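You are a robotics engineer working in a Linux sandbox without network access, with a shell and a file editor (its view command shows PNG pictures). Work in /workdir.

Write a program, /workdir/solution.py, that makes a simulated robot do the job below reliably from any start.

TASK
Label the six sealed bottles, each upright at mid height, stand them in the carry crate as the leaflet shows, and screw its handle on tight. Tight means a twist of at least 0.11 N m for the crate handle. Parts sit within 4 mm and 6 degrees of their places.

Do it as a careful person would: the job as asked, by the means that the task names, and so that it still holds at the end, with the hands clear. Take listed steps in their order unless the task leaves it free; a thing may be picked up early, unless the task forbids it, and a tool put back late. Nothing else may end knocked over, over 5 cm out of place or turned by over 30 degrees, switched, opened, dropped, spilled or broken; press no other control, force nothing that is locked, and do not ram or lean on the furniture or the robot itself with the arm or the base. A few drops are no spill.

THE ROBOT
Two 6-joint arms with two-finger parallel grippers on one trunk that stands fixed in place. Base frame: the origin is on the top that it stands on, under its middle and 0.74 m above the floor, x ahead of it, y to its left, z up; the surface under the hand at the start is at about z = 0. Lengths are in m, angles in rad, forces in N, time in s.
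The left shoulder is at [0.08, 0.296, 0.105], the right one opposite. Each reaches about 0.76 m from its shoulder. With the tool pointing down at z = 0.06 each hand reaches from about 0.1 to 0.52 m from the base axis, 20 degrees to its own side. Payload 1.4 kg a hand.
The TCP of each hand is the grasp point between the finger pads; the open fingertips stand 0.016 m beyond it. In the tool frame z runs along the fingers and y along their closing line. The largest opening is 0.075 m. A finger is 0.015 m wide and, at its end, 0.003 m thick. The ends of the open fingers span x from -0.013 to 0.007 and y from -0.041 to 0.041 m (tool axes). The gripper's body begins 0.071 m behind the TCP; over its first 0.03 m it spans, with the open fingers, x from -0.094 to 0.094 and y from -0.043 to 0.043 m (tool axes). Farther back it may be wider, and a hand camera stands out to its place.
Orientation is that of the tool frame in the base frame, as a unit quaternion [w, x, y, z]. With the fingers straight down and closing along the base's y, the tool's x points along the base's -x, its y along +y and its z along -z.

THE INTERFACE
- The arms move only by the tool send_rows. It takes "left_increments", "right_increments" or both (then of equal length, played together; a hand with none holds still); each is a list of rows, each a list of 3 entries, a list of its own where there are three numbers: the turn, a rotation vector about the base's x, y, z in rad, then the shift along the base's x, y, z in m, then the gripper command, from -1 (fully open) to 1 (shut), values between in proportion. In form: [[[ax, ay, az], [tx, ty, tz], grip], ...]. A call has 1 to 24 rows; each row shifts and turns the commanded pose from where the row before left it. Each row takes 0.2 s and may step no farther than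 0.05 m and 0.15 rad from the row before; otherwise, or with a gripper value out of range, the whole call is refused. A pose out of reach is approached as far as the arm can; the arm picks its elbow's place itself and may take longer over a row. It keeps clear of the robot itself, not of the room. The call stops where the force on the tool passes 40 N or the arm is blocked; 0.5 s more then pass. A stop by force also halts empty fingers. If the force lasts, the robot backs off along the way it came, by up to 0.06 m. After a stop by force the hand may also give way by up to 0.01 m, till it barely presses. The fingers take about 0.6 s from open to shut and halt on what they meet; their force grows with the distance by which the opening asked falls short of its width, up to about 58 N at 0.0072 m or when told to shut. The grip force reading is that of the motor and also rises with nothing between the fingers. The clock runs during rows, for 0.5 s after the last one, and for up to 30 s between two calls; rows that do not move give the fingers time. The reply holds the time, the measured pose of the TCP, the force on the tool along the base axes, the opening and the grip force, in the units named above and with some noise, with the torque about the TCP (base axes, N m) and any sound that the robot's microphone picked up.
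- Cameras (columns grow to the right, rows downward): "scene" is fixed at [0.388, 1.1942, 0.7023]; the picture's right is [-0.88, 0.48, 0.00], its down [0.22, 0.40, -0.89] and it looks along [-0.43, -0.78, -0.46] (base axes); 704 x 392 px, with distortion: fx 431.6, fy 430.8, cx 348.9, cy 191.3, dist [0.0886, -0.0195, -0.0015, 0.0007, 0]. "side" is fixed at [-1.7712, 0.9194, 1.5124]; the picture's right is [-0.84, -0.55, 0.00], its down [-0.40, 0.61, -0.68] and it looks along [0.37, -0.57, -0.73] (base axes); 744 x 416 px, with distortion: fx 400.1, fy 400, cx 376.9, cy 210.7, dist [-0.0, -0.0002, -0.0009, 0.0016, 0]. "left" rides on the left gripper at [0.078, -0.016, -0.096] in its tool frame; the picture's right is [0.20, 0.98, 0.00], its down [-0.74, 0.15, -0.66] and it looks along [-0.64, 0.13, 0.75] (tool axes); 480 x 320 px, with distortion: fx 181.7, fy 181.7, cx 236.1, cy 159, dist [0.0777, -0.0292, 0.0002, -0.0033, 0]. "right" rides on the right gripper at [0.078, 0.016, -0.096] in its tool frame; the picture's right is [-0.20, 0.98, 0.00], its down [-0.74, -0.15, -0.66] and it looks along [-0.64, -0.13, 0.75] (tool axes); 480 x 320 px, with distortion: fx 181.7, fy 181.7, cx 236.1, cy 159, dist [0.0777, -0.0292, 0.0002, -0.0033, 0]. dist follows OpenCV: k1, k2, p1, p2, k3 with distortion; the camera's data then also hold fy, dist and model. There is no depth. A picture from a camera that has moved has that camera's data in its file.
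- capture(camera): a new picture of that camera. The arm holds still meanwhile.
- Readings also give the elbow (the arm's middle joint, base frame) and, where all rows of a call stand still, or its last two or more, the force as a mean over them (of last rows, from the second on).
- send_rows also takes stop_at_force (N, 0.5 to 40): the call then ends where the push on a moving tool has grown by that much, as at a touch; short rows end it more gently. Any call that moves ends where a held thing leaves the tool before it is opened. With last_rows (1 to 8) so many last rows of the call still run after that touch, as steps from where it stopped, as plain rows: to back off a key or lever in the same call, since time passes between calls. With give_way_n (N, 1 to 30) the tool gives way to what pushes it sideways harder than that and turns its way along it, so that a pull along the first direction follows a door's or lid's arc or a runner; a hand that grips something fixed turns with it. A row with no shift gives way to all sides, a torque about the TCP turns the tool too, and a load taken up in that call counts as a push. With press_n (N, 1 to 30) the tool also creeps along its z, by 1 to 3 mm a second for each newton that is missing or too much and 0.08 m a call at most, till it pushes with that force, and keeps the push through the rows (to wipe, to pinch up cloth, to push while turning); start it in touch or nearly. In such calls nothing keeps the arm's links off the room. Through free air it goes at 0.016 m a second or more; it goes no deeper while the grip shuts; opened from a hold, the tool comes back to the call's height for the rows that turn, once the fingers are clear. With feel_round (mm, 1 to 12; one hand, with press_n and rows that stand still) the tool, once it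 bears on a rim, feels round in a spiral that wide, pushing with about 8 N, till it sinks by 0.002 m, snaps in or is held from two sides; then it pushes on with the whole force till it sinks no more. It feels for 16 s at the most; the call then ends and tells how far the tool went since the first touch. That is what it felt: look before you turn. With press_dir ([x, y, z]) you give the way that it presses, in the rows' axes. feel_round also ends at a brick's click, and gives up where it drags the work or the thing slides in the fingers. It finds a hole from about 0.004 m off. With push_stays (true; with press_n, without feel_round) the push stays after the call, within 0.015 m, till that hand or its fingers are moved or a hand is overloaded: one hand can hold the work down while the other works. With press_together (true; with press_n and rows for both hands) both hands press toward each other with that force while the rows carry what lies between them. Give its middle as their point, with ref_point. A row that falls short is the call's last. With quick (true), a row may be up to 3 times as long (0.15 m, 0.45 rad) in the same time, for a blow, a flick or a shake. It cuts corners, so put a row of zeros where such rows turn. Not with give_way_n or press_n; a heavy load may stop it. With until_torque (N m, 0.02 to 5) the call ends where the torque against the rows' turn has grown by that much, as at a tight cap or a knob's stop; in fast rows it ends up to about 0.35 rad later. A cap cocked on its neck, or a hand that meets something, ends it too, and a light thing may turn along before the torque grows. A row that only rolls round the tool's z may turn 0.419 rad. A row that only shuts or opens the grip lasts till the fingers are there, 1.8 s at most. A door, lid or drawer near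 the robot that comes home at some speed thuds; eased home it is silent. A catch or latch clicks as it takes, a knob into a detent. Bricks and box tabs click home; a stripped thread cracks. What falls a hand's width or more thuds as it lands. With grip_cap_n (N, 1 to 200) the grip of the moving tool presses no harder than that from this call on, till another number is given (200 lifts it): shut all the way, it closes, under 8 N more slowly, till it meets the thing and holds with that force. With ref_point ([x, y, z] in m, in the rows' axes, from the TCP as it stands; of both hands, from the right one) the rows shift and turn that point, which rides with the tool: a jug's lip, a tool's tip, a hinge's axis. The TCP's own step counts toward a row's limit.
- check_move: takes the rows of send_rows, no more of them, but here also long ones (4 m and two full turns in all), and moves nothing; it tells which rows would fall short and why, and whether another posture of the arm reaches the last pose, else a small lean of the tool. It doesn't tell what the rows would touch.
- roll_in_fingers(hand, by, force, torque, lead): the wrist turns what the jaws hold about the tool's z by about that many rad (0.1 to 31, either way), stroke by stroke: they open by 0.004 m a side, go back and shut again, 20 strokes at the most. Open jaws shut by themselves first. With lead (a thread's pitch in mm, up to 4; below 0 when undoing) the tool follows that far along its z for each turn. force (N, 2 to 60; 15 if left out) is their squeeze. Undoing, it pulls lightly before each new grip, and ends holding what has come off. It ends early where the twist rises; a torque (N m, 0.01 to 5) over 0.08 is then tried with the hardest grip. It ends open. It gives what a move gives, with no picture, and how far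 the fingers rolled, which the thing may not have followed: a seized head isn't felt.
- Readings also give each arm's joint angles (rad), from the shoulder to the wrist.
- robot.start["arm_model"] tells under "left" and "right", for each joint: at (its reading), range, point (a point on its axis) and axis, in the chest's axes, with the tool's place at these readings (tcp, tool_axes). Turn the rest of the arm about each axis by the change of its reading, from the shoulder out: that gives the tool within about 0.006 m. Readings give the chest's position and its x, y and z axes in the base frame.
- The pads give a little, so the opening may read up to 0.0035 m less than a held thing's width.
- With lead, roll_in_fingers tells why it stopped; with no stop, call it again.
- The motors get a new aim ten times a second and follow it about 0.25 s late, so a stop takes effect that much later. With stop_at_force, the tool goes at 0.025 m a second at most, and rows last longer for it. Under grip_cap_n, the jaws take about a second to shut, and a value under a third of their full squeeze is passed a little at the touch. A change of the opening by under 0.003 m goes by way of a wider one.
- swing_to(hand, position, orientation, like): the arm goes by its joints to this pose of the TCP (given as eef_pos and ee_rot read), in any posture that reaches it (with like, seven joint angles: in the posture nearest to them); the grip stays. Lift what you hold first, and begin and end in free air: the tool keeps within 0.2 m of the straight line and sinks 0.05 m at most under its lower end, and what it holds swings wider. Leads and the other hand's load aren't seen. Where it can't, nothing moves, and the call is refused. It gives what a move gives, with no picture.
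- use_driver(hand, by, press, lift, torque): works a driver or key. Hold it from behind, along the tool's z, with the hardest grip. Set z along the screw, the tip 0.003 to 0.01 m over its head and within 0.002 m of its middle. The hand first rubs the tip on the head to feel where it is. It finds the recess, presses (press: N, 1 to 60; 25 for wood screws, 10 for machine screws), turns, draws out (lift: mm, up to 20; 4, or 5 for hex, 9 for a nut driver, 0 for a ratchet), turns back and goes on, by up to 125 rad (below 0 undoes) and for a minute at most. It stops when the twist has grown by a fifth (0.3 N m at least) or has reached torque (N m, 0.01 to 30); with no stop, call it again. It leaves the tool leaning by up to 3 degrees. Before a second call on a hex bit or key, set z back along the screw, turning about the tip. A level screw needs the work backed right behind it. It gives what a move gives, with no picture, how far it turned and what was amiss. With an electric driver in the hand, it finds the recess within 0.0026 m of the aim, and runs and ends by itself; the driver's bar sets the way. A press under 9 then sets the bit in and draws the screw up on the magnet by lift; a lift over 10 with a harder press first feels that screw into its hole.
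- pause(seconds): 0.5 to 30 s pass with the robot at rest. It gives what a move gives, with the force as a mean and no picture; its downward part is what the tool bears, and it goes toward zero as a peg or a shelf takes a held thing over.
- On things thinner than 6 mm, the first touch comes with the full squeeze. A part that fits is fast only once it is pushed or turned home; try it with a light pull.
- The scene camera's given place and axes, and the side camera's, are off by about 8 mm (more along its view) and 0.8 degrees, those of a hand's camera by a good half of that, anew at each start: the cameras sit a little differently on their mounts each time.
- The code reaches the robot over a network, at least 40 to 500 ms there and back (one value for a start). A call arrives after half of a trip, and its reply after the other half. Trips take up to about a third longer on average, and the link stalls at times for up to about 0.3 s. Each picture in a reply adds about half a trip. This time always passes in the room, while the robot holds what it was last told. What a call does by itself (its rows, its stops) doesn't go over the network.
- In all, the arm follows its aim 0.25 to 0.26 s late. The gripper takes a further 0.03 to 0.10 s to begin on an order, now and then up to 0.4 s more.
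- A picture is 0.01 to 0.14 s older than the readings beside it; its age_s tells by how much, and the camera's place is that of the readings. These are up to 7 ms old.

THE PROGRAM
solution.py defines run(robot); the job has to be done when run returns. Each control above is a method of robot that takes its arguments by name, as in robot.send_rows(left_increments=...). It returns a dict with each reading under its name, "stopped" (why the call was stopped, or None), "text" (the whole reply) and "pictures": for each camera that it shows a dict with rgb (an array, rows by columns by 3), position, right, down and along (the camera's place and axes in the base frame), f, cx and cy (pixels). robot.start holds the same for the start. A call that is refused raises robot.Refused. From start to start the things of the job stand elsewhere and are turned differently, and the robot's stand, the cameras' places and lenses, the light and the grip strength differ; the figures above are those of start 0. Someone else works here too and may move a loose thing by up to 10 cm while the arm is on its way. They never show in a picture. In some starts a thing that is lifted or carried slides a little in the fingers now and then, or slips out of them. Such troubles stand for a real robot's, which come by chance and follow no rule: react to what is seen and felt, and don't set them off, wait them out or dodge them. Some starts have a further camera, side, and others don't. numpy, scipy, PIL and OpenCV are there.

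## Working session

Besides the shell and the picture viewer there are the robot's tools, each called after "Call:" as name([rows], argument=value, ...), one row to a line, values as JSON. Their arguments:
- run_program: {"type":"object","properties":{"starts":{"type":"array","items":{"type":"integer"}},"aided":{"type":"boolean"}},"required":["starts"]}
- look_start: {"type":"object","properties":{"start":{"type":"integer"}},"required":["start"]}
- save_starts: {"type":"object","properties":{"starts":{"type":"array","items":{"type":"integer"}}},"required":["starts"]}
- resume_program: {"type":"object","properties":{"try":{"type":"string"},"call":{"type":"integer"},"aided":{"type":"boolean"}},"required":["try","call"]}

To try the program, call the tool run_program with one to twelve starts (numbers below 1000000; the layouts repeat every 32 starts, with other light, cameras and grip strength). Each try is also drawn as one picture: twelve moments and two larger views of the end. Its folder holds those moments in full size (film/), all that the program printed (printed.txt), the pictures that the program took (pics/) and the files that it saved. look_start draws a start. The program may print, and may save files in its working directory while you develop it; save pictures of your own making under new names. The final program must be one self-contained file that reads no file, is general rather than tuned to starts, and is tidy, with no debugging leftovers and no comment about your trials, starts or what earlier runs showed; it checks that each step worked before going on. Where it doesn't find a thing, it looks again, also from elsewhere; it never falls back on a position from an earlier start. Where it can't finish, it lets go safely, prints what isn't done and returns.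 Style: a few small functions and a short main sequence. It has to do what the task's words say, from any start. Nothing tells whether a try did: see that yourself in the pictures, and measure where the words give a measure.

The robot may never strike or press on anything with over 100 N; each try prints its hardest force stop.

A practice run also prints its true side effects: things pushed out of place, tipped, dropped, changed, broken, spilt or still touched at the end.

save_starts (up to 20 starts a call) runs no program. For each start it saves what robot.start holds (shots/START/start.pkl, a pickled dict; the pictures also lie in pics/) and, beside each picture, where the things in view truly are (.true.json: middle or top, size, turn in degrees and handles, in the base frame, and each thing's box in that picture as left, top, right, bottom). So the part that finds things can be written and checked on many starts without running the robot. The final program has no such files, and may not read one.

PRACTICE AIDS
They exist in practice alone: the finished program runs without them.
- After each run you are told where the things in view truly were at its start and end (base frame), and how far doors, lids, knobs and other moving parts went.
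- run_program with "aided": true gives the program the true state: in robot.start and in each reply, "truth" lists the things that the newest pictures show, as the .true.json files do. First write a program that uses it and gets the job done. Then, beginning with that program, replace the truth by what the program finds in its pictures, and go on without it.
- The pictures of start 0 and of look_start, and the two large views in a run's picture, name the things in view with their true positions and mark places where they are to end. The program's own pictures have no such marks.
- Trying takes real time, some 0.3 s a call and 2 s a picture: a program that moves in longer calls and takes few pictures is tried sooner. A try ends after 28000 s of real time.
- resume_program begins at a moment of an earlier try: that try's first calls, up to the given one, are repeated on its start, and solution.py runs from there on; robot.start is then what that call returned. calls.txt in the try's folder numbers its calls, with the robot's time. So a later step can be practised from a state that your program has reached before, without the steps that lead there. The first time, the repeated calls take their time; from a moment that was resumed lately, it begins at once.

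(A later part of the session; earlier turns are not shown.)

```bash
cd /workdir; cat src/e_motion.py src/f_survey.py
```

```text
# ---------------------------------------------------------------- planning

ARM_BALLS = [np.array([[0, 0, z, 42] for z in (60, 120, 180, 250)]) * MM,
             np.array([[0, 0, 0, 45]] + [[-60, 0, z, 34] for z in (20, 70, 120, 170, 220)]) * MM,
             np.array([[0, 0, 0, 40], [-55, 0, 74, 40], [0, 0, 74, 37]]) * MM]
PALM_BALLS = np.array([[-44, 0, -100, 33], [-44, 0, -135, 33], [86, -17, -104, 18]]
                      + [[x, y, -78, 17] for x in (-80, -55, -30, -5) for y in (-32, 0, 32)]
                      + [[x, -12, -115, 11] for x in (0, 20, 40, 60)]) * MM
FINGER_BALLS = np.array([[4, 2, 14, 2], [-6, 2, 12, 2], [3, 3, 4, 3], [-11, 3, 2, 3], [2, 4, -9, 4], [-19, 4, -9, 4],
                         [0, 7, -24, 7], [-30, 6, -24, 6], [-2, 10, -40, 10], [-25, 10, -40, 10], [-48, 8, -42, 8],
                         [-4, 13, -56, 13], [-35, 13, -58, 13], [-75, 12, -60, 12]]) * MM
LOAD_BALLS = {BOTTLE: np.vstack([[[0, 0, z, 26] for z in (26, 45, 65, 85, 103)], np.c_[ring(19, 6, 8)[:, :3], [7] * 8]]) * MM,
              HANDLE: np.array([[0, 0, z, 8] for z in range(6, 140, 16)] + [[22, 0, 147, 10], [-22, 0, 147, 10]]) * MM,
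              LABEL: np.array([[0, -16, -4, 6], [0, 16, -4, 6]]) * MM}
TRUNK = Thing(Shape([cylinder(55, (0, 900))]), np.eye(4))
PEDESTAL = Thing(Shape([cylinder(55, (0, 150)), slab(38, 102, (0, 6))]), shift(*BASE))
SKYLINE = 0.18
SPARE = 0.06
AMPLE = 0.014


def hand_balls(gap, load=None):
    """Balls (x, y, z, radius in tool axes) that cover the hand and what it holds."""
    balls = [PALM_BALLS] + [(FINGER_BALLS + [0, gap / 2, 0, 0]) * [1, s, 1, 1] for s in SIGNS]
    if load is not None:
        balls.append(np.c_[apply(load.pose, LOAD_BALLS[load.shape][:, :3]), LOAD_BALLS[load.shape][:, 3]])
    return np.vstack(balls)


def clearances(postures, balls, things):
    """Per posture, the room round arm and hand, and the hand's height over the table."""
    sets = ARM_BALLS + [balls]
    centres = [s[:, :3] @ np.swapaxes(T[:, :3, :3], 1, 2) + T[:, None, :3, 3]
               for s, T in zip(sets, link_frames(postures))]
    points, radii = np.concatenate(centres, 1), np.vstack(sets)[:, 3]
    hand, low, high = centres[-1], points.min((0, 1)) - 0.16, points.max((0, 1)) + 0.16
    room = [(t.distance(points) - radii).min(1) for t in [TRUNK] + things
            if t is TRUNK or ((low < t.place) & (t.place < high))[:2].all()]
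    room.append((PEDESTAL.distance(hand) - balls[:, 3]).min(1))
    room.append((np.linalg.norm(hand[:, :, None] - centres[0][:, None], axis=3) - balls[:, 3:] - 0.036).min((1, 2)))
    return np.min(room, 0), (hand[..., 2] - balls[:, 3]).min(1)


def between(a, b, step=0.04):
    return np.linspace(a, b, int(abs(b - a).max() / step) + 2)


def straight(A, B, step=0.01):
    """Poses along a straight move from A to B, without A."""
    move, swing = step_between(A, B)
    n = int(max(np.linalg.norm(move) / step, np.linalg.norm(swing) / (10 * step))) + 1
    return [about(A[:3, 3], twist(t * np.r_[move, swing])) @ A for t in np.arange(1, n + 1) / n]


def leant(T, angle, point=None):
    """A pose swung about a point, so that whatever hangs down moves away from the arm's base."""
    point = T[:3, 3] if point is None else point
    return about(point, turn(2, bearing(point)) @ turn(1, -angle) @ turn(2, -bearing(point))) @ T


def room_for(arm, legs, things):
    """The least room round legs of (poses, opening, load); below zero if one is out of reach."""
    if not all(arm.reaches(*poses) for poses, _, _ in legs):
        return -1.0
    return min(clearances([ik(T) for T in poses], hand_balls(gap, load), things)[0].min() for poses, gap, load in legs)


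def choose(arm, plans, things, least=0.004):
    """The first plan with ample room, else the roomiest that has the least room, else None."""
    best = None
    for plan in plans:
        plan.room = min(room_for(arm, plan.legs, things), AMPLE)
        if plan.room > least:
            best, least = plan, plan.room
            if least == AMPLE:
                break
    return best


def route(start, goal, balls, things, load=None):
    """Joint waypoints from start to goal that keep clear, and high over the table where they can."""
    rng = np.random.default_rng(0)
    ends = np.array([start, goal])
    hangs = load is not None and load.shape is BOTTLE and load.pose[2, 2] < -0.4
    end_room = np.min(clearances(ends, balls, things), 0)

    def survey(a, b):
        postures = between(a, b)
        room, height = clearances(postures, balls, things)
        away = abs(postures[:, None] - ends).max(2)
        wanted = np.minimum(0.022, (end_room - 0.002 + 0.04 * away).min(1))
        upright = not hangs or (fk(postures) @ load.pose)[:, 2, 2].min() > 0.68
        return upright and (np.minimum(room, height) >= wanted).all(), height.min() > SKYLINE

    def way_up(q):
        top = ik(tool_pose(polar(0, 0.28, 0.34), 0, 42 * DEG)) + [min(q[0], 70 * DEG), 0, 0, 0, 0, 0]
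        if survey(q, top)[0]:
            return [q, top]
        reached = [[q]]
        for attempt in range(400):
            path = reached[rng.integers(len(reached))] if attempt > 60 else [q]
            T = leant(fk(path[-1]), rng.uniform(-0.1, 0.35))
            via = ik(shift(*rng.normal(0, 0.04, 2), rng.uniform(0, 0.08)) @ T)
            if joint_room(via) > 2 * SPARE and survey(path[-1], via)[0]:
                if survey(via, top)[0]:
                    return path + [via, top]
                reached.append(path + [via])
        raise Setback("no free way")

    free, high = survey(start, goal)
    if free and (high or np.linalg.norm(step_between(*fk(ends))[0]) < 0.12):
        return [goal]
    path, short = way_up(start) + way_up(goal)[::-1], [0]
    while short[-1] < len(path) - 1:
        short.append(next(k for k in range(len(path) - 1, 0, -1)
                          if k == short[-1] + 1 or all(survey(path[short[-1]], path[k]))))
    return [path[k] for k in short[1:]]


# --------------------------------------------------------------------- arm

OPEN = 0.075
SHIVER = np.array([12, 28, -30, 22, 18, 16]) * 0.001


class Arm:
    """One arm, moved in true coordinates once offsets holds the errors of its joint readings."""

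    def __init__(self, robot, hand):
        self.robot, self.hand, self.side = robot, hand, SIDE[hand]
        self.offsets, self.mount, self.load = np.zeros(6), MOUNT, None
        self.read(robot.start)
        self.aim, self.jaws = self.q, 1 - 2 * min(self.gap, OPEN) / OPEN

    def read(self, reply):
        w, x, y, z = reply[self.hand + "_ee_rot"]
        T = shift(*reply[self.hand + "_eef_pos"]) @ twist(np.r_[0, 0, 0, Rotation.from_quat([x, y, z, w]).as_rotvec()])
        self.q, self.gap = ik(T, self.side), reply[self.hand + "_finger_gap"]
        self.force, self.moment = (np.array(reply[self.hand + k]) for k in ("_ft_force", "_moment"))

    @property
    def pose(self):
        return fk(self.q + self.offsets, self.side)

    @property
    def target(self):
        return fk(self.aim + self.offsets, self.side)

    def joints(self, T):
        return ik(T, self.side) - self.offsets

    def reaches(self, *poses):
        return all(joint_room(self.joints(T)) > SPARE for T in poses)

    def eased(self, T, point=None, most=30 * DEG):
        """The pose, leant outward as little as the joints demand."""
        leaning = (leant(T, angle, point) for angle in np.arange(0, most + 1e-6, 2 * DEG))
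        return next((P for P in leaning if joint_room(self.joints(P)) > 1.3 * SPARE), leant(T, most, point))

    def play(self, postures, **options):
        """Send one row per posture. Gives the reason if the robot stopped short."""
        postures = np.array(postures)
        if joint_room(postures).min() < min(0.005, joint_room(self.aim)):
            raise Setback("out of reach")
        for k in range(0, len(postures), 24):
            part = np.vstack([self.aim, postures[k:k + 24]])
            poses = fk(part, self.side)
            rows = [[swing.tolist(), move.tolist(), self.jaws] for move, swing in map(step_between, poses, poses[1:])]
            reply = self.robot.send_rows(**{self.hand + "_increments": rows}, **options)
            self.read(reply)
            self.aim = part[-1]
            if reply["stopped"] or "out of reach" in reply["text"]:
                self.aim = self.q
                return reply["stopped"] or "out of reach"
        return None

    def spaced(self, waypoints, step=0.04):
        """Postures along joint waypoints, close enough together for one row each."""
        postures, a = [], self.aim
        for b in waypoints:
            poses = fk(np.linspace(a, b, 9), self.side)
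            size = max(max(np.linalg.norm(move) / step, np.linalg.norm(swing) / min(0.135, 8 * step))
                       for move, swing in map(step_between, poses, poses[1:]))
            postures += list(np.linspace(a, b, int(8 * size) + 2)[1:])
            a = b
        return postures

    def follow(self, waypoints, step=0.04):
        stopped = self.play(self.spaced(waypoints, step))
        if stopped:
            raise Setback(stopped)

    def glide(self, *poses, step=0.02):
        """Move in straight lines through poses."""
        legs = zip((self.target,) + poses, poses)
        self.follow([self.joints(T) for A, B in legs for T in straight(A, B, step)], 1.3 * step)

    def travel(self, T, things):
        path = route(self.aim + self.offsets, ik(T), hand_balls(self.gap, self.load), things, self.load)
        self.follow([q - self.offsets for q in path])

    def settle(self, T, within=0.0012, tries=3):
        """Come to rest exactly at a nearby pose; a dying shiver undoes the joints' friction."""
        q = self.joints(T)
        for _ in range(tries):
            lead = [self.joints(P) for P in straight(self.target, T, 0.015)]
            stopped = self.play(lead + [q + SHIVER * (1 - k / 10) * (-1) ** k for k in range(11)])
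            if stopped:
                raise Setback(stopped)
            miss = np.linalg.norm(step_between(self.pose, T)[0])
            if miss > 0.025:
                raise Setback("something is in the way")
            self.aim = self.q
            if miss < within and abs(self.q - q).max() < 0.01:
                break

    def open(self, gap):
        self.jaws, self.load = 1 - 2 * gap / OPEN, None
        self.play([self.aim] * 2)

    def squeeze(self, force):
        self.jaws = 1.0
        self.play([self.aim], grip_cap_n=force)

    def take(self, load, width, force):
        """Shut the fingers and check that they hold something of that width."""
        self.squeeze(force)
        self.play([self.aim] * 3)
        if abs(self.gap - width) > 0.004:
            raise Setback("the grip missed")
        self.load = load

    def look(self):
        view = View(self.robot.capture(camera=self.hand)["pictures"][self.hand], self.gap)
        view.place(self.offsets, self.mount)
        return view

    def rise(self, height):
        """Lift the hand straight up, leaning it outward as the arm's joints demand."""
        T = self.target
        frame = shift(*T[:3, 3]) @ turn(2, heading(T[:2, 3] - BASE * [1, self.side]))
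        self.follow([self.joints(shift(z=t * (height - T[2, 3])) @ frame @ turn(1, -t * 32 * DEG) @ inv(frame) @ T)
                     for t in np.arange(1, 7) / 6])
# ------------------------------------------------------------------ survey

OUTLOOKS = ([(a, 0.17, 32, 70) for a in (-65, -40, -10, 20, 50, 80)]
            + [(a, 0.17, 32, 0) for a in (75, 50, 25, -5, -35, -60)]
            + [(a, 0.17, 32, -70) for a in (-65, -35, -5, 25, 50)] + [(a, 0.27, 24, -95) for a in (-30, -60)])
ON_BOTTLE = np.array([[0, 0, 1, 0.0252], [1, 0, 0, 0], [0, 1, 0, LABEL_HEIGHT], [0, 0, 0, 1]])


class Table:
    """What the robot knows of the things on the table. A labelled bottle's x axis goes through its label."""

    def __init__(self):
        self.crate = self.rack = self.cradle = self.handle = self.stand = self.bare = None
        self.bottles, self.slots, self.tight = [], list(SLOTS), False

    def things(self, *without):
        things = [t for t in [self.crate, self.rack, self.cradle, self.handle, self.stand] + self.bottles
                  if t is not None and t not in without]
        return things + [Thing(LABEL, self.rack.pose @ slot) for slot in self.slots if self.rack in things]

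    def cell_of(self, bottle):
        misses = [np.linalg.norm((self.crate.pose @ cell)[:2, 3] - bottle.middle[:2]) for cell in CELLS]
        return int(np.argmin(misses)) if bottle.upright and min(misses) < 0.025 else None

    def loose(self):
        return [b for b in self.bottles if self.cell_of(b) is None]

    def cradled(self, bottle):
        return not bottle.upright and np.linalg.norm((bottle.middle - self.cradle.point(0.02))[:2]) < 0.035


def park_right_arm(robot):
    arm = Arm(robot, "right")
    arm.rise(0.24)
    arm.follow([arm.joints(shift(0, -2 * BASE[1]) @ tool_pose(polar(-30 * DEG, 0.22, 0.32), -30 * DEG, 42 * DEG))])


def look_round(arm, things, skew):
    """Pictures of the whole table from above the bottles."""
    views = []
    for angle, radius, pitch, roll in OUTLOOKS:
        angle = (angle + skew) * DEG
        arm.travel(arm.eased(tool_pose(polar(angle, radius, 0.24), angle, pitch * DEG, roll * DEG)), things)
        if not views:
            arm.open(OPEN)
        views.append(arm.look())
    return views


def level_part(move, point):
    """The part of a move that keeps a thing flat on the table."""
    return about(point, on_table(*(apply(move, point) - point)[:2], heading(move[:3, 0])))


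def find_thing(top, shape, guesses, before, others, height=0.0):
    """Fit a shape at each guessed pose, and at the one it had before; the best one counts."""
    poses = [pose @ shift(z=height) for pose in guesses(top, None if before is None else before.place)]
    rated = []
    for k, pose in enumerate(poses if before is None else [before.pose] + poses):
        thing = Thing(shape, pose)
        move, hits = fit_thing(top.views, thing, others)
        thing.pose = level_part(move, thing.middle) @ pose
        rated.append((hits * (1.2 if k == 0 else 1), thing))
    return max(rated, key=lambda pair: pair[0])[1]


def find_label(views, bottle, others, move=np.eye(4)):
    """Turn a bottle's x axis to its label. Gives the label's height on it, or None if none is in view."""
    def whiteness(pose):
        near = [v for v in views if unit(v.eye - pose[:3, 3]) @ pose[:3, 2] > 0.25]
        return share(near, "white", apply(pose, patch((-16, 16), (-16, 16), -2)), others) if near else 0.0

    spins = np.arange(0, 360, 5) * DEG
    scores = np.array([whiteness(move @ bottle.pose @ turn(2, spin) @ ON_BOTTLE) for spin in spins])
    if scores.max() < 0.45:
        return None
    start = move @ bottle.pose @ turn(2, np.angle(np.exp(1j * spins) @ (scores > 0.93 * scores.max())))
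    front = [v for v in views if unit(v.eye - apply(start, ON_BOTTLE[:3, 3])) @ start[:3, 0] > 0.25]
    pose, hits = fit_edges(front, [(LABEL, ON_BOTTLE)], lambda x: start @ turn(2, x[0]) @ shift(z=x[1]),
                           [0.2, 0.005], (5, 3, 2, 1.5), others)
    if hits < 0.25:
        return None
    found = inv(move @ bottle.pose) @ pose
    bottle.pose, bottle.spin_known = bottle.pose @ turn(2, heading(found[:3, 0])), True
    return LABEL_HEIGHT + found[2, 3]


def recognise(bottles, before):
    """Carry over what was known of the bottles to those seen now, nearest pairs first."""
    pairs = sorted(((np.linalg.norm(new.middle - old.middle), i, j) for i, new in enumerate(bottles)
                    for j, old in enumerate(before) if new.colour == old.colour))
    while pairs:
        distance, i, j = pairs[0]
        new, old = bottles[i], before[j]
        new.labelled = old.labelled
        if old.spin_known and distance < 0.015 and new.pose[:3, 2] @ old.pose[:3, 2] > 0.9:
            new.pose, new.spin_known = shift(*(new.middle - old.middle)[:2]) @ old.pose, True
        pairs = [p for p in pairs if p[1] != i and p[2] != j]


def survey(arm, table, skew):
    """Look at the whole table and find everything anew."""
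    views = look_round(arm, table.things(), skew)
    arm.offsets, arm.mount = calibrate(views)
    top = Overhead(views)
    bottles = find_bottles(top)
    if len(bottles) < 6:
        raise Setback(f"only {len(bottles)} bottles are to be seen")
    recognise(bottles, table.bottles)
    table.crate = find_thing(top, CRATE, crate_guesses, table.crate, bottles)
    table.cradle = find_thing(top, CRADLE, cradle_guesses, table.cradle, bottles)
    table.rack = find_thing(top, RACK, rack_guesses, table.rack, bottles)
    if table.rack.pose[0, 0] > 0:
        table.rack.pose = table.rack.pose @ turn(2, np.pi)
    table.handle = find_thing(top, HANDLE, handle_guesses, table.handle, bottles, 0.01)
    table.stand = Thing(STAND, on_table(*table.handle.place[:2]))
    table.bottles = bottles
    for bottle in bottles:
        if not bottle.upright:
            bottle.pose[2, 3] = 0.043 if table.cradled(bottle) else 0.025
        move, _ = fit_thing(views, bottle, table.things(bottle))
        bottle.pose = level_part(move, bottle.middle) @ bottle.pose
        if bottle.labelled:
            find_label(views, bottle, table.things(bottle))
    bare = top.level(0.0)["table"] > 0.2
    for bottle in bottles:
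        bare |= bottle.distance(np.dstack([GRID, np.full(bare.shape, 0.025)])) < 0.02
    table.bare = cv2.distanceTransform(cv2.medianBlur(bare.astype(np.uint8), 5), cv2.DIST_L2, 5) * CELL


def in_hand(arm, view):
    """What the hand holds, in the base frame."""
    return [] if arm.load is None else [Thing(arm.load.shape, view.tool @ arm.load.pose)]


def locate(arm, view, thing, others, parts=None, width=0.02):
    """Find a thing near its place in a close picture. Gives the move that brings planned poses along."""
    others = others + in_hand(arm, view)
    move, hits = fit_thing([view], thing, others, parts, width)
    shape, T = parts[0] if parts else (thing.shape, np.eye(4))
    tint = share([view], shape.tint[0], apply(move @ thing.pose @ T, shape.tint[1]), others)
    if hits < 0.25 or tint < 0.25:
        raise Setback("a thing is not where it was")
    thing.pose = level_part(move, thing.middle) @ thing.pose
    return move


def check_load(arm, view):
    """Measure how the held thing sits in the fingers; it may have swung about their closing line."""
    load = arm.load
    pose, _ = fit_edges([view], [(load.shape, np.eye(4))], lambda x: view.tool @ twist(x) @ load.pose,
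                        [0.002, 0.0005, 0.0015, 0.008, 0.04, 1e-5], (8, 5, 3, 2, 1.5))
    load.pose = inv(view.tool) @ pose
```

```bash
cd /workdir; cat src/g_bottles.py src/h_labels.py
```

```text
# ----------------------------------------------------------------- bottles

WIDE, BODY_GAP, LOOSE, CAP_GAP = 0.066, 0.0485, 0.046, 0.032
FIRM, LIGHT = 60, 10
HANG = 11 * DEG
ASIDE = np.array([0, 20, -20, 40, -40, 60, -60, 80, -80, 100, -100]) * DEG


def as_load(thing, grip):
    return Thing(thing.shape, inv(grip) @ thing.pose, thing.colour)


def pick_plan(arm, bottle, grip):
    """The way to a standing bottle's cap and up with it; backward, it sets a bottle down."""
    ready, lifted, load = arm.eased(grip @ shift(z=-0.045)), arm.eased(shift(z=0.02) @ grip), as_load(bottle, grip)
    return Plan(bottle=bottle, ready=ready, grip=grip, lifted=lifted, load=load,
                legs=[([ready, grip], WIDE, None), ([lifted], CAP_GAP, load)])


def pick_plans(arm, bottle, pitches, turns=ASIDE):
    cap = bottle.point(z=CAP_HEIGHT)
    return (pick_plan(arm, bottle, tool_pose(cap, bearing(cap) + aside, pitch * DEG))
            for pitch in pitches for aside in turns)


def go_to(arm, table, pose, gap=None, *without):
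    """Travel to a pose and take a picture there. The fingers take their opening on the way."""
    if gap is not None:
        arm.jaws, arm.gap = 1 - 2 * gap / OPEN, max(gap, arm.gap)
    arm.travel(pose, table.things(*without))
    return arm.look()


def pick_up(arm, table, plan):
    bottle = plan.bottle
    view = go_to(arm, table, plan.ready, WIDE)
    move = locate(arm, view, bottle, table.things(bottle))
    arm.settle(move @ plan.grip)
    arm.take(plan.load, CAP_GAP, FIRM)
    arm.glide(arm.eased(move @ plan.lifted), step=0.008)


def arc(bottom, yaw, angle):
    """Where the cap is when a bottle leans by an angle toward yaw."""
    return bottom + CAP_HEIGHT * np.array([np.sin(angle) * np.cos(yaw), np.sin(angle) * np.sin(yaw), np.cos(angle)])


def raise_plan(arm, bottle, way, first, last):
    """Lift a lying bottle by its cap, so that it swings down between the fingers.

    The hand faces the way the cap points (1) or against it (-1); its pitch goes from first to last.
    """
    yaw = heading(bottle.pose[:3, 2])
    facing_yaw = yaw if way > 0 else yaw + np.pi
    grip = tool_pose(bottle.point(z=CAP_HEIGHT) + [0, 0, 0.001], facing_yaw, first)
    path = [arm.eased(tool_pose(arc(bottle.place, yaw, angle * DEG) + [0, 0, up], facing_yaw, pitch))
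            for angle, up, pitch in zip((78, 66, 54, 42, 38, 38), (0.005,) * 4 + (0.02, 0.04), np.linspace(first, last, 6))]
    hanging = about(bottle.point(z=CAP_HEIGHT), turn(2, yaw) @ turn(1, HANG - np.pi / 2) @ turn(2, -yaw)) @ bottle.pose
    load = Thing(BOTTLE, inv(tool_pose(bottle.point(z=CAP_HEIGHT), facing_yaw, last)) @ hanging, bottle.colour)
    ready = arm.eased(shift(z=0.055) @ grip)
    return Plan(bottle=bottle, ready=ready, grip=grip, path=path, load=load,
                legs=[([ready, grip], LOOSE + 0.008, None), (path, CAP_GAP, None), (path[-1:], CAP_GAP, load)])


def raise_plans(arm, bottle):
    options = [(1, 10, 5), (1, 10, 10), (1, 0, 5), (1, 20, 15), (1, 0, -2), (1, 25, 25), (1, -10, -5),
               (-1, 22, 26), (-1, 32, 32), (-1, 15, 20)]
    return (raise_plan(arm, bottle, way, first * DEG, last * DEG) for way, first, last in options)


def raise_up(arm, table, plan):
    bottle = plan.bottle
    view = go_to(arm, table, plan.ready, LOOSE + 0.008)
    move = locate(arm, view, bottle, table.things(bottle, table.cradle))
    arm.settle(move @ plan.grip)
    arm.take(plan.load, CAP_GAP, LIGHT)
    arm.glide(*(arm.eased(level_part(move, bottle.middle) @ T) for T in plan.path), step=0.01)
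    arm.squeeze(FIRM)


def lying_in(cradle):
    return Thing(BOTTLE, cradle.pose @ shift(-0.059, 0, 0.043) @ turn(1, np.pi / 2))


def carry_plan(arm, bottle, cradle, way, pitch):
    """Take a lying bottle round its body and lay it in the cradle as it is."""
    grip, place = (tool_pose(b.point(z=0.062) + [0, 0, 0.002], heading(way * b.pose[:3, 2]), pitch)
                   for b in (bottle, lying_in(cradle)))
    ready, hover, load = arm.eased(shift(z=0.06) @ grip), arm.eased(shift(z=0.05) @ place), as_load(bottle, grip)
    return Plan(bottle=bottle, ready=ready, grip=grip, hover=hover, place=place, load=load,
                legs=[([ready, grip], OPEN, None), ([ready, hover], BODY_GAP, load), ([place], 0.064, None)])


def carry_to_cradle(arm, table, plan):
    bottle = plan.bottle
    view = go_to(arm, table, plan.ready, OPEN)
    move = locate(arm, view, bottle, table.things(bottle))
    arm.settle(move @ plan.grip)
    arm.take(plan.load, BODY_GAP, 35)
    arm.glide(move @ plan.ready, step=0.01)
    view = go_to(arm, table, plan.hover, None, bottle)
    move = locate(arm, view, table.cradle, table.things(bottle, table.cradle))
    arm.settle(move @ shift(z=0.012) @ plan.place, 0.002)
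    arm.glide(move @ shift(z=-0.005) @ plan.place, step=0.004)
    bottle.pose, bottle.spin_known = lying_in(table.cradle).pose, False
    arm.open(0.064)
    arm.glide(move @ plan.hover, step=0.012)


def free_spots(table, bottle, avoid):
    """Places where a bottle can stand, the roomy ones out of the hand's way first."""
    spots = np.array([polar(angle, radius, 0) for radius in np.arange(0.18, 0.47, 0.02)
                      for angle in np.arange(-80 * DEG, 110 * DEG, 0.02 / radius)])
    room = np.min([np.minimum(t.distance(spots + [0, 0, 0.005]), t.distance(spots + [0, 0, 0.03]))
                   for t in table.things(bottle) + [TRUNK, PEDESTAL]], 0) - 0.025
    way = np.ones(len(spots))
    for poses, gap, load in avoid:
        for ball in all_balls(poses, gap, load):
            if ball[2] - ball[3] < 0.17:
                way = np.minimum(way, np.linalg.norm(spots[:, :2] - ball[:2], axis=1) - ball[3] - 0.025)
    radius = np.linalg.norm(spots[:, :2] - BASE, axis=1)
    cost = (3 * np.maximum(0.04 - room, 0) + 3 * np.maximum(0.04 - way, 0) + np.maximum(abs(radius - 0.25) - 0.04, 0)
            + np.maximum(0.17 - np.linalg.norm(spots - table.crate.place, axis=1), 0) + 0.1 * np.minimum(room, 0.1))
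    fits = (room > 0.018) & (way > 0.012) & (sample(table.bare, (spots[:, :2] - GRID[0, 0]) / CELL) > 0.04)
    return spots[fits][np.argsort(cost[fits])]


def all_balls(poses, gap, load):
    """The balls (x, y, z, radius) that cover arm and hand at some poses."""
    frames = link_frames([ik(T) for T in poses])
    return np.vstack([np.c_[apply(T, balls[:, :3]), balls[:, 3]]
                      for balls, link in zip(ARM_BALLS + [hand_balls(gap, load)], frames) for T in link])


def stand_plans(arm, table, bottle, avoid):
    """Ways to stand the held bottle on the table, turned so that it can be taken straight to the crate."""
    upright = inv(arm.load.pose)
    spots = free_spots(table, bottle, avoid)
    for patient in (True, False):
        for spot in spots[:60] if patient else spots:
            def plan_for(aside):
                stood = Thing(BOTTLE, on_table(*spot[:2], bearing(spot) + aside - facing(upright)), bottle.colour)
                if bottle.spin_known:
                    regrip = wrap(grip_yaw(table, stood) - bearing(spot))
                    return max(abs(aside), abs(regrip)), stood, regrip
                return abs(aside - (ASIDE.max() if bottle.labelled else 0)), stood, 0.0

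            for _, stood, regrip in sorted(map(plan_for, ASIDE), key=lambda p: p[0])[:3 if patient else None]:
                plan = pick_plan(arm, stood, stood.pose @ upright)
                if patient:
                    plan.legs += next(pick_plans(arm, stood, [CRATE_PITCH], [np.clip(regrip, -1.6, 1.6)])).legs
                yield plan


def stand_down(arm, table, bottle, avoid=()):
    """Stand the held bottle on a free spot, out of the way of the legs to avoid."""
    others = table.things(bottle)
    plan = choose(arm, stand_plans(arm, table, bottle, avoid), others)
    if plan is None:
        raise Setback("no room to stand a bottle")
    arm.travel(plan.lifted, others)
    arm.settle(arm.eased(shift(z=0.008) @ plan.grip), 0.003)
    arm.glide(shift(z=-0.004) @ plan.grip, step=0.004)
    bottle.pose = plan.bottle.pose
    arm.open(WIDE)
    arm.glide(plan.ready, step=0.012)
    view = arm.look()
    move = locate(arm, view, bottle, others)
    if bottle.labelled:
        find_label([view], bottle, others, move @ inv(level_part(move, plan.bottle.middle)))
        if not bottle.spin_known:
            raise Setback("a label is out of sight")


def fetch_plans(arm, bottle):
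    return pick_plans(arm, bottle, (20, 30, 40, 48, 55)) if bottle.upright else raise_plans(arm, bottle)


def move_bottle(arm, table, bottles, avoid=()):
    """Stand one of some bottles somewhere else. Tells whether one could be got at."""
    for bottle in bottles:
        if not bottle.upright and not any(map(table.cradled, table.bottles)):
            plans = (carry_plan(arm, bottle, table.cradle, way, pitch * DEG) for way in SIGNS for pitch in (5, -5, 15, -12))
            plan = choose(arm, plans, table.things(bottle))
            if plan:
                table.carried = bottle
                carry_to_cradle(arm, table, plan)
                return True
        plan = choose(arm, fetch_plans(arm, bottle), table.things(bottle), 0.001)
        if plan:
            table.carried = bottle
            (pick_up if bottle.upright else raise_up)(arm, table, plan)
            stand_down(arm, table, bottle, avoid)
            return True
    return False


def clear_round(arm, table, bottle, avoid=()):
    """Move a bottle that is in the way of the hand that comes for another one."""
    loose = [b for b in table.loose() if b is not bottle]
    plan = choose(arm, fetch_plans(arm, bottle), table.things(bottle, *loose), -0.008)
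    in_way = [b for b in loose if room_for(arm, plan.legs, [b]) < AMPLE] if plan else []
    if not in_way or not move_bottle(arm, table, in_way, plan.legs + list(avoid)):
        raise Setback("a bottle cannot be got at")


def plan_with_room(arm, table, plans, without, avoid=()):
    """Choose a plan. If loose bottles are in the way of all good ones, move one aside instead and give None."""
    loose = [b for b in table.loose() if b not in without]
    fixed, plans = table.things(*without, *loose), list(plans)
    best = choose(arm, plans, fixed, -0.008)
    if best is None:
        raise Setback("a place is out of reach")
    plan = choose(arm, (p for p in plans if room_for(arm, p.legs, loose) > 0.008), fixed, best.room - 0.004)
    in_way = [b for b in loose if room_for(arm, best.legs, [b]) < AMPLE]
    return plan or (None if move_bottle(arm, table, in_way, best.legs + list(avoid)) else best)
# ------------------------------------------------------------------ labels

LABEL_GAP = 0.0368


def lay_plan(arm, cradle, load, lean, sway, last):
    """Rest the held bottle's bottom on the cradle's end stop, then let its cap turn in the fingers as it sinks."""
    bottom, yaw = cradle.point(-0.064, 0, 0.036), heading(cradle.pose[:3, 0])
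    first = np.arctan2(-load.pose[0, 2], -load.pose[2, 2]) - lean
    touch, *path = (arm.eased(tool_pose(arc(bottom, yaw, lean + t * (np.pi / 2 - lean)) - [0, 0, 0.005], yaw,
                                        first + t * (last - first)), bottom, sway) for t in np.arange(7) / 6)
    hover, clear = arm.eased(shift(z=0.022) @ touch, most=14 * DEG), shift(z=0.06) @ path[-1]
    return Plan(hover=hover, touch=touch, path=path, clear=clear,
                legs=[([hover, touch], CAP_GAP, load), (path, CAP_GAP, None), ([path[-1], clear], LOOSE, None)])


def lay_plans(arm, cradle, load):
    return (lay_plan(arm, cradle, load, lean * DEG, sway * DEG, last * DEG)
            for sway, lean, last in product((0, 8, 16, 24), (20, 27, 34, 40), (10, 20, 0)))


def lay_in_cradle(arm, table, bottle, plan):
    view = go_to(arm, table, plan.hover, None, bottle)
    move = locate(arm, view, table.cradle, table.things(bottle, table.cradle))
    arm.settle(arm.eased(move @ shift(z=0.014) @ plan.touch), 0.002)
    arm.glide(move @ plan.touch, step=0.004)
    arm.squeeze(12)
    arm.glide(*(move @ T for T in plan.path), step=0.008)
    bottle.pose = lying_in(table.cradle).pose
    arm.open(LOOSE)
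    arm.glide(move @ plan.clear)


def label_grip(crown, pitch):
    """The tool's pose for the label whose crown is at a pose; the fingertips hold its two edges."""
    return crown @ tool_pose([0, 0, -0.008], np.pi / 2, pitch) @ shift(z=-0.0115)


def label_plan(arm, table, bottle, slot, pitch):
    """From a place on the rack to the middle of the bottle in the cradle, with the label's top toward the cap."""
    grip = label_grip(table.rack.pose @ slot, pitch)
    crown = on_table(*bottle.point(z=LABEL_HEIGHT)[:2], heading(bottle.pose[:3, 2]) - np.pi / 2) @ shift(z=0.0682)
    drop, press = shift(z=0.011) @ label_grip(crown, pitch), shift(z=0.011) @ label_grip(crown, min(pitch, 5 * DEG))
    near, ready = arm.eased(shift(z=0.02) @ grip), arm.eased(shift(z=0.045) @ grip)
    hover, over = shift(z=0.035) @ drop, shift(z=0.035) @ press
    return Plan(slot=slot, ready=ready, near=near, grip=grip, hover=hover, drop=drop, over=over, press=press,
                legs=[([ready, near, grip], 0.049, None), ([hover, drop], LOOSE, None), ([over, press], 0.015, None)])


def label_plans(arm, table, bottle):
    slots = sorted(table.slots, key=lambda slot: reach(apply(table.rack.pose, slot[:3, 3])))
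    return (label_plan(arm, table, bottle, slot, pitch * DEG) for slot in slots for pitch in (5, -3, 13, 21, -10, 29, 37))


def take_label(arm, table, plan):
    view = go_to(arm, table, plan.ready, 0.049)
    parts = [(LABEL, plan.slot), (RACK, np.eye(4))] + [(LABEL, slot) for slot in table.slots if slot is not plan.slot]
    label = Thing(LABEL, table.rack.pose @ plan.slot)
    move = locate(arm, view, table.rack, table.things(table.rack), parts)
    arm.settle(move @ plan.near)
    arm.glide(move @ plan.grip, step=0.006)
    arm.take(as_load(label, plan.grip), LABEL_GAP, 5)
    table.slots = [slot for slot in table.slots if slot is not plan.slot]
    arm.glide(move @ plan.near, move @ plan.ready, step=0.008)


def stick_label(arm, table, bottle, plan):
    """Set the label on the bottle, press it down with the fingertips and check where it sits."""
    others = table.things(bottle, table.cradle)
    view = go_to(arm, table, plan.hover)
    move = locate(arm, view, bottle, others)
    arm.settle(move @ shift(z=0.014) @ plan.drop, 0.0008)
    arm.glide(move @ plan.drop, step=0.004)
    arm.open(0.045)
    bottle.labelled = True
    arm.glide(move @ plan.over, step=0.01)
    arm.open(0.015)
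    arm.settle(move @ shift(z=0.012) @ plan.press, 0.002)
    arm.glide(move @ shift(z=-0.016) @ plan.press, step=0.004)
    arm.glide(move @ plan.over, step=0.01)
    arm.open(WIDE)
    view, before = arm.look(), bottle.middle
    move = locate(arm, view, bottle, others)
    height = find_label([view], bottle, others, move @ inv(level_part(move, before)))
    if height is None:
        raise Setback("the label is not on the bottle")
    print(f"label stuck {1000 * height:.0f} mm above the bottom")


def bench_legs(arm, table):
    """What the hand sweeps over the cradle and the rack while it labels a bottle."""
    lying, bare = lying_in(table.cradle), table.things(table.cradle, table.rack, *table.bottles)
    load = as_load(Thing(BOTTLE, np.eye(4)), tool_pose([0, 0, CAP_HEIGHT], 0, 30 * DEG))
    plans = [choose(arm, plans, bare, -1) for plans in (lay_plans(arm, table.cradle, load), raise_plans(arm, lying))]
    plans += [choose(arm, (p for p in label_plans(arm, table, lying) if p.slot is slot), bare) for slot in table.slots]
    return [leg for plan in plans if plan for leg in plan.legs] if table.slots else []


def cradle_next(arm, table, bare, bench):
    """Lay one of the bare bottles in the cradle; those that stand in the way go first."""
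    bare = sorted(bare, key=lambda b: (min(room_for(arm, bench, [b]), AMPLE), b.upright, reach(b.middle)))
    for bottle in bare:
        pick = bottle.upright and choose(arm, pick_plans(arm, bottle, (30, 37, 44, 23)), table.things(bottle))
        lays = [p for p in lay_plans(arm, table.cradle, pick.load) if room_for(arm, p.legs, []) > 0] if pick else []
        if lays:
            lay = plan_with_room(arm, table, lays, [bottle, table.cradle], bench)
            if lay:
                table.carried = bottle
                pick_up(arm, table, pick)
                lay_in_cradle(arm, table, bottle, lay)
            return
        if move_bottle(arm, table, [bottle], bench):
            return
    clear_round(arm, table, bare[0], bench)


def labelling_step(arm, table):
    """Do the next piece of the labelling. Tells whether there was one."""
    bottle = next((b for b in table.bottles if table.cradled(b)), None)
    bare = [b for b in table.bottles if not b.labelled]
    if bottle is None and not bare:
        return False
    bench = bench_legs(arm, table)
    if bottle is None:
        cradle_next(arm, table, bare, bench)
    elif bottle.labelled:
        plan = plan_with_room(arm, table, raise_plans(arm, bottle), [bottle, table.cradle], bench)
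        if plan:
            table.carried = bottle
            raise_up(arm, table, plan)
            stand_down(arm, table, bottle, bench)
    else:
        plan = plan_with_room(arm, table, label_plans(arm, table, bottle), [bottle, table.cradle, table.rack], bench)
        if plan:
            take_label(arm, table, plan)
            stick_label(arm, table, bottle, plan)
    return True
```

```bash
cd /workdir; cat src/i_crate.py; cat dev/dry.py dev/build.py dev/ed.py dev/rec.py dev/dv.py dev/t13.py; cat solution.py
```

```text
# ------------------------------------------------------------------- crate

CRATE_PITCH = 15


def row_of(table, colour):
    """The numbers of the cells for a colour. Amber takes the row toward the robot, unless a row is begun."""
    begun = [(table.cell_of(b) < 3) == (b.colour == "amber") for b in table.bottles if table.cell_of(b) is not None]
    amber_first = begun[0] if begun else table.crate.pose[0, 1] < 0
    return range(3) if amber_first == (colour == "amber") else range(3, 6)


def grip_yaw(table, bottle):
    """From where to grip a standing bottle so that its label looks outward when the hand faces the crate."""
    cell = table.crate.pose @ CELLS[row_of(table, bottle.colour)[1]]
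    return bearing(cell[:3, 3]) + heading(bottle.pose[:3, 0]) - heading(cell[:3, 0])


def way_in(arm, cell, load):
    """Poses from just over a cell down to its floor. Far out, the bottle has to start leaning."""
    path = []
    for height, most in ((0.054, 14), (0.036, 12), (0.024, 8), (0.012, 6), (0, 4)):
        upright = cell @ shift(z=height) @ inv(load.pose)
        path.append(arm.eased(upright, apply(cell, [0, 0, (height + RIM) / 2]), most * DEG))
    return path


def crate_plan(arm, table, bottle, number, aside, pitch, side):
    """From the bottle's place to a cell, coming in from the given side."""
    cell = table.crate.pose @ CELLS[number]
    yaw = bearing(cell[:3, 3]) + aside + heading(bottle.pose[:3, 0]) - heading(cell[:3, 0])
    pick = pick_plan(arm, bottle, tool_pose(bottle.point(z=CAP_HEIGHT), yaw, pitch * DEG))
    path = way_in(arm, cell, pick.load)
    away = shift(0.06 * np.cos(side), 0.06 * np.sin(side), 0.07) @ cell
    look, clear = arm.eased(away @ inv(pick.load.pose), away[:3, 3]), arm.eased(path[-1] @ shift(z=-0.045))
    slide = straight(look, path[0])
    return Plan(pick=pick, number=number, look=look, clear=clear, yaw=yaw,
                legs=pick.legs + [([look] + slide[:len(slide) // 3], CAP_GAP, pick.load), (slide + path, CAP_GAP, None),
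                                  ([path[-1], clear], 0.042, None)])


def crate_plans(arm, table, bottles, number):
    cell = table.crate.pose @ CELLS[number]
    inward, outward = bearing(cell[:3, 3]) + np.pi, heading(cell[:3, 0])
    sides = sorted(outward + np.arange(4) * np.pi / 2, key=lambda side: abs(wrap(side - inward)))
    for pitch, aside, bottle in product((CRATE_PITCH, 19, 24), ASIDE[:7] * 0.75, bottles):
        plans = (crate_plan(arm, table, bottle, number, aside, pitch, side) for side in sides[:3])
        for plan in plans:
            if room_for(arm, plan.legs, []) > 0:
                yield plan
            elif not arm.reaches(plan.pick.grip):
                break


def lower_in(arm, path):
    """Go down a way in with a light shiver. Tells whether the end was reached."""
    poses = [T for A, B in zip(path, path[1:]) for T in straight(A, B, 0.003)]
    for part in (poses[:8], poses[8:]):
        arm.play([arm.joints(T) + 0.3 * SHIVER * (-1) ** k for k, T in enumerate(part)] + [arm.joints(part[-1])])
        if arm.pose[2, 3] - part[-1][2, 3] > 0.007:
            return False
    return True


def put_in_crate(arm, table, plan):
    bottle = plan.pick.bottle
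    others, cell = table.things(bottle, table.crate), table.crate.pose @ CELLS[plan.number]
    view = go_to(arm, table, plan.look, None, bottle)
    check_load(arm, view)
    cell = locate(arm, view, table.crate, others) @ cell
    for x, y in MM * np.array([[0, 0], [3, 0], [-3, 0], [0, 3], [0, -3], [4, 4], [-4, -4], [4, -4], [-4, 4]]):
        path = way_in(arm, shift(x, y) @ cell, arm.load)
        arm.glide(path[0], step=0.008)
        arm.settle(path[0], 0.001)
        arm.look()
        if lower_in(arm, path):
            break
    else:
        arm.glide(path[0], plan.look, step=0.008)
        raise Setback("the bottle does not go into its cell")
    arm.glide(shift(z=-0.003) @ path[-1], step=0.004)
    bottle.pose = table.crate.pose @ CELLS[plan.number]
    arm.open(0.042)
    arm.glide(arm.eased(path[-1] @ shift(z=-0.045)), step=0.01)


def crating_step(arm, table):
    """Do the next piece of filling the crate, far cells first. Tells whether there was one."""
    taken = [table.cell_of(b) for b in table.bottles]
    empty = [n for n in range(6) if n not in taken]
    if not empty:
        return False
    number = max(empty, key=lambda n: reach((table.crate.pose @ CELLS[n])[:3, 3]))
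    bottles = [b for b in table.loose() if number in row_of(table, b.colour)]
    bottles.sort(key=lambda b: np.linalg.norm(b.middle - table.crate.place))
    plans = [p for b in bottles if b.upright and b.spin_known for p in crate_plans(arm, table, [b], number)]
    for bottle in bottles:
        plan = choose(arm, (p for p in plans if p.pick.bottle is bottle), table.things(bottle, table.crate), 0.006)
        if plan:
            table.carried = bottle
            pick_up(arm, table, plan.pick)
            put_in_crate(arm, table, plan)
            return True
    plan = plans and choose(arm, plans, table.things(table.crate, *table.loose()), 0.0)
    in_way = [b for b in table.loose() if b is not plan.pick.bottle and room_for(arm, plan.legs, [b]) < AMPLE] if plan else []
    if not move_bottle(arm, table, in_way + bottles, plan.legs if plan else ()):
        raise Setback("no bottle can be got at")
    return True
from par import *
from dv import *
import sys,traceback
LAY=pickle.load(open('../tmp/layouts.pkl','rb'))
def mktable(k):
    s,T=LAY[k];t=Table();t.crate=Thing(CRATE,tpose(named(T,'carry crate')[0]))
    c=named(T,'bottle cradle');t.cradle=Thing(CRADLE,tpose(c[0]))
    lb=named(T,'sticky label');t.rack=Thing(RACK,tpose(dict(centre=np.mean([l['centre'] for l in lb],0),yaw=lb[0]['yaw'])))
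    t.handle=Thing(HANDLE,tpose(named(T,'crate handle')[0])@shift(z=.01));t.stand=Thing(STAND,on_table(*t.handle.place[:2]))
    rng=np.random.default_rng(k);cols=list(rng.permutation(['amber']*3+['green']*3))
    for b,c in zip(named(T,'sealed bottle'),cols):
        if b['centre'][2]>.05: P=on_table(*b['centre'][:2])
        else: P=shift(*b['centre'])@turn(2,(b['yaw']+CAPDIR.get((k,round(b['centre'][0],2)),90))*DEG)@turn(1,np.pi/2)@shift(z=-.0785)
        t.bottles.append(Thing(BOTTLE,P,c))
    lf=[t.crate.place[0]+.21,t.crate.place[1]];ymax=max(b.middle[1] for b in t.bottles)+.04
    X,Y=GRID[...,0],GRID[...,1];bare=(X>-.04)&(X<.56)&(Y<max(ymax,.45))&(Y>t.rack.place[1]-.06)&~((X>lf[0]-.097)&(abs(Y-lf[1])<.21))
    t.bare=cv2.distanceTransform(bare.astype(np.uint8),cv2.DIST_L2,5)*CELL
    return t
CAPDIR={(31,.23):-90,(19,.25):-90}
class Fake(Arm):
    def __init__(s,table):
        s.side=1;s.offsets=np.zeros(6);s.mount=MOUNT;s.load=None;s.q=s.aim=ik(tool_pose(polar(0,.28,.34),0,42*DEG));s.gap=.075;s.jaws=-1;s.rows=0;s.table=table;s.looks=0
    def play(s,postures,**o):
        P=np.array(postures)
        if joint_room(P).min()<.005: raise Setback('out of reach %s'%np.round(P[joint_room(P).argmin()],2))
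        T=fk(np.vstack([s.aim,P]))
        for m,w in map(step_between,T,T[1:]): assert np.linalg.norm(m)<.05 and np.linalg.norm(w)<.15,'row too long'
        s.q=s.aim=P[-1];s.rows+=len(P)
        if s.jaws<1: s.gap=(1-s.jaws)*OPEN/2
    def take(s,load,width,force): s.jaws=1.;s.gap=width;s.load=load
    def look(s): s.looks+=1
M.locate=lambda *a,**k:np.eye(4)
M.check_load=lambda *a:None
def fl(views,bottle,others,move=None):
    if not bottle.upright: bottle.pose=bottle.pose@turn(2,np.arctan2(bottle.pose[2,1],bottle.pose[2,0]))
    bottle.spin_known=True;return .075
M.find_label=fl
M.print=lambda *a:None
def one(k):
    t0=time.time();log=[]
    try:
        t=mktable(k);arm=Fake(t)
        for nm,c in(('pick_up','p'),('raise_up','r'),('lay_in_cradle','L'),('stick_label','S'),('stand_down','d'),('put_in_crate','C'),('carry_to_cradle','K')):
            f=ORIG.setdefault(nm,getattr(M,nm))
            setattr(M,nm,(lambda f,c:lambda *a,**kw:(log.append(c),f(*a,**kw))[1])(f,c))
        n=0
        if OFF: arm.offsets=np.random.default_rng(k+100*OFF).uniform(-1,1,6)*[2,2,3,4,4,5]*DEG
        while M.labelling_step(arm,t) or (not os.environ.get('P1') and (M.crating_step(arm,t) or hasattr(M,'handle_step') and M.handle_step(arm,t))):
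            n+=1
            if n>40: raise Setback('loop')
        r='ok'
    except Exception as e:
        tb=traceback.extract_tb(e.__traceback__);r=repr(e)+' @'+'>'.join(f.name for f in tb[1:] if f.name!='<lambda>')
        if not isinstance(e,Setback): r+=':%d'%tb[-1].lineno
    return '%2d %s %s %.0fs'%(k,''.join(log).replace('pLSrd','*').replace('pC','C').replace('pd'*5,'#'),r,time.time()-t0)
ORIG={};OFF=int(os.environ.get('OFF',0))
if __name__=='__main__':
    for l in pmap(one,[int(a) for a in sys.argv[1:]] or sorted(LAY)): print(l,flush=True)
import glob,sys
def source(): return '\n\n'.join(open(f).read().rstrip('\n')+'\n' for f in sorted(glob.glob('/workdir/src/[a-z]_*.py')))
def load():
    import types
    s=source();
    if __import__('os').getcwd().endswith('dev'): open('/workdir/tmp/main.py','w').write(s)
    m=types.ModuleType('main');exec(compile(s,'/workdir/tmp/main.py','exec'),m.__dict__);sys.modules['main']=m;return m
import glob
def path(k): return glob.glob(f'/workdir/src/{k}_*.py')[0]
def sub(k,a,b):
    p=path(k);s=open(p).read();assert s.count(a)==1,(p,a,s.count(a));open(p,'w').write(s.replace(a,b))
def cut(k,a,b,new):
    p=path(k);s=open(p).read();i=s.index(a);j=s.index(b,i+1) if b else len(s);open(p,'w').write(s[:i]+new+s[j:])
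"""dev wrapper: records every call so that a run can be replayed offline"""
import pickle,time
class Rec:
    def __init__(s,robot): s.robot=robot;s.start=robot.start;s.Refused=robot.Refused;s.log=[('start',{},dict(robot.start))];s.truth=robot.start.get('truth');s.last=robot.start
    def __getattr__(s,name):
        def call(**kw):
            r=getattr(s.robot,name)(**kw);s.log.append((name,kw,r))
            if r.get('truth') is not None and name=='capture': s.truth=r['truth']
            if name!='capture': s.last=r
            return r
        return call
    def save(s): pickle.dump(s.log,open('rec.pkl','wb'))
import build;M=build.load()
from main import *
import pickle,glob,os,time
from common import sheet,txt
np.set_printoptions(precision=2,suppress=True,linewidth=170)
def rundir(run,s=None): return sorted(glob.glob(f'/workdir/runs/{run:03d}_start{"*" if s is None else s}'))[0]
def rlog(run,s=None): return pickle.load(open(rundir(run,s)+'/rec.pkl','rb'))
def captures(L):
    out=[];last=L[0][2]
    for k,(n,kw,r) in enumerate(L):
        if n=='capture': out.append(dict(k=k,pic=r['pictures'][kw['camera']],gap=last['left_finger_gap'],truth=r.get('truth') or [],r=last))
        else: last=r
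    return out
def alltruth(C): return list({(t['name'],tuple(np.round(t['centre'],2))):t for c in C for t in c['truth']}.values())
SV={int(d.split('start')[1]):d for d in sorted(glob.glob('/workdir/runs/031_*'))}
def sviews(s,fresh=False):
    C=captures(pickle.load(open(SV[s]+'/rec.pkl','rb')))[:len(OUTLOOKS)];V=[View(c['pic'],c['gap']) for c in C];f=f'/workdir/tmp/cal2_{s}.pkl'
    if fresh or not os.path.exists(f):
        off,mount=calibrate(V);pickle.dump((off,mount,[ik(v.tool)-v.q for v in V]),open(f,'wb'))
    off,mount,own=pickle.load(open(f,'rb'))
    for v,o in zip(V,own): v.place(o,mount)
    return V,alltruth(C),off,mount
def tpose(t,dy=0): return on_table(*t['centre'][:2],(t['yaw']+dy)*DEG)
def named(T,n): return [t for t in T if t['name']==n]
def overlay(v,pts=(),sc=2,crop=None,mask=False,cols=((255,0,255),(0,255,0),(255,255,0),(0,255,255))):
    im=v.rgb.copy()
    if mask: im[v.clear<.5]//=2
    im=cv2.resize(im,None,fx=sc,fy=sc,interpolation=cv2.INTER_CUBIC)
    for k,P in enumerate(pts):
        if len(P)==0: continue
        for u in (v.project(P[:,:3]) if P.shape[1]>2 else P): cv2.circle(im,tuple((((u+.5)*sc-.5)*8).round().astype(int).tolist()),7,cols[k%len(cols)],-1,16,3)
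    im=im[::-1,::-1]
    if crop: im=im[int(crop[1]*sc):int(crop[3]*sc),int(crop[0]*sc):int(crop[2]*sc)]
    return np.ascontiguousarray(im)
def vis_edges(v,shape,T,others=()):
    E=carried(T,shape.edges(apply(inv(T),v.eye)));return E[v.shows(E[:,:3],others)]
from dry import *
import dry
r0=M.route
def route(start,goal,balls,things,load=None):
    try: return r0(start,goal,balls,things,load)
    except Setback:
        for q in(start,goal):
            T=fk(q);print('  pos',T[:3,3].round(3),'r %.2f az %.0f'%(reach(T[:3,3]),bearing(T[:3,3])/DEG),'jr %.2f'%joint_room(q),'q',q,'tilt %.0f'%(np.arccos((T@load.pose)[2,2])/DEG),'theta %.0f'%(np.arctan2(-load.pose[0,2],-load.pose[2,2])/DEG),
              'room',np.round(1000*np.ravel(clearances([q],balls,[]))),[(t.place[:2].round(2).tolist(),round(1000*clearances([q],balls,[t])[0][0])) for t in things if clearances([q],balls,[t])[0][0]<min(.03,clearances([q],balls,[])[0][0])])
        raise
M.route=route
os.environ['P1']='1'
for l in pmap(one,[int(a) for a in sys.argv[1:]]): print(l)
import sys; sys.path.insert(0,'/workdir/dev')
import build,rec;build.load()
from main import *
def run(robot):
    robot=rec.Rec(robot)
    try:
        park_right_arm(robot);arm=Arm(robot,'left');arm.rise(.24);look_round(arm)
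    finally: robot.save()
```

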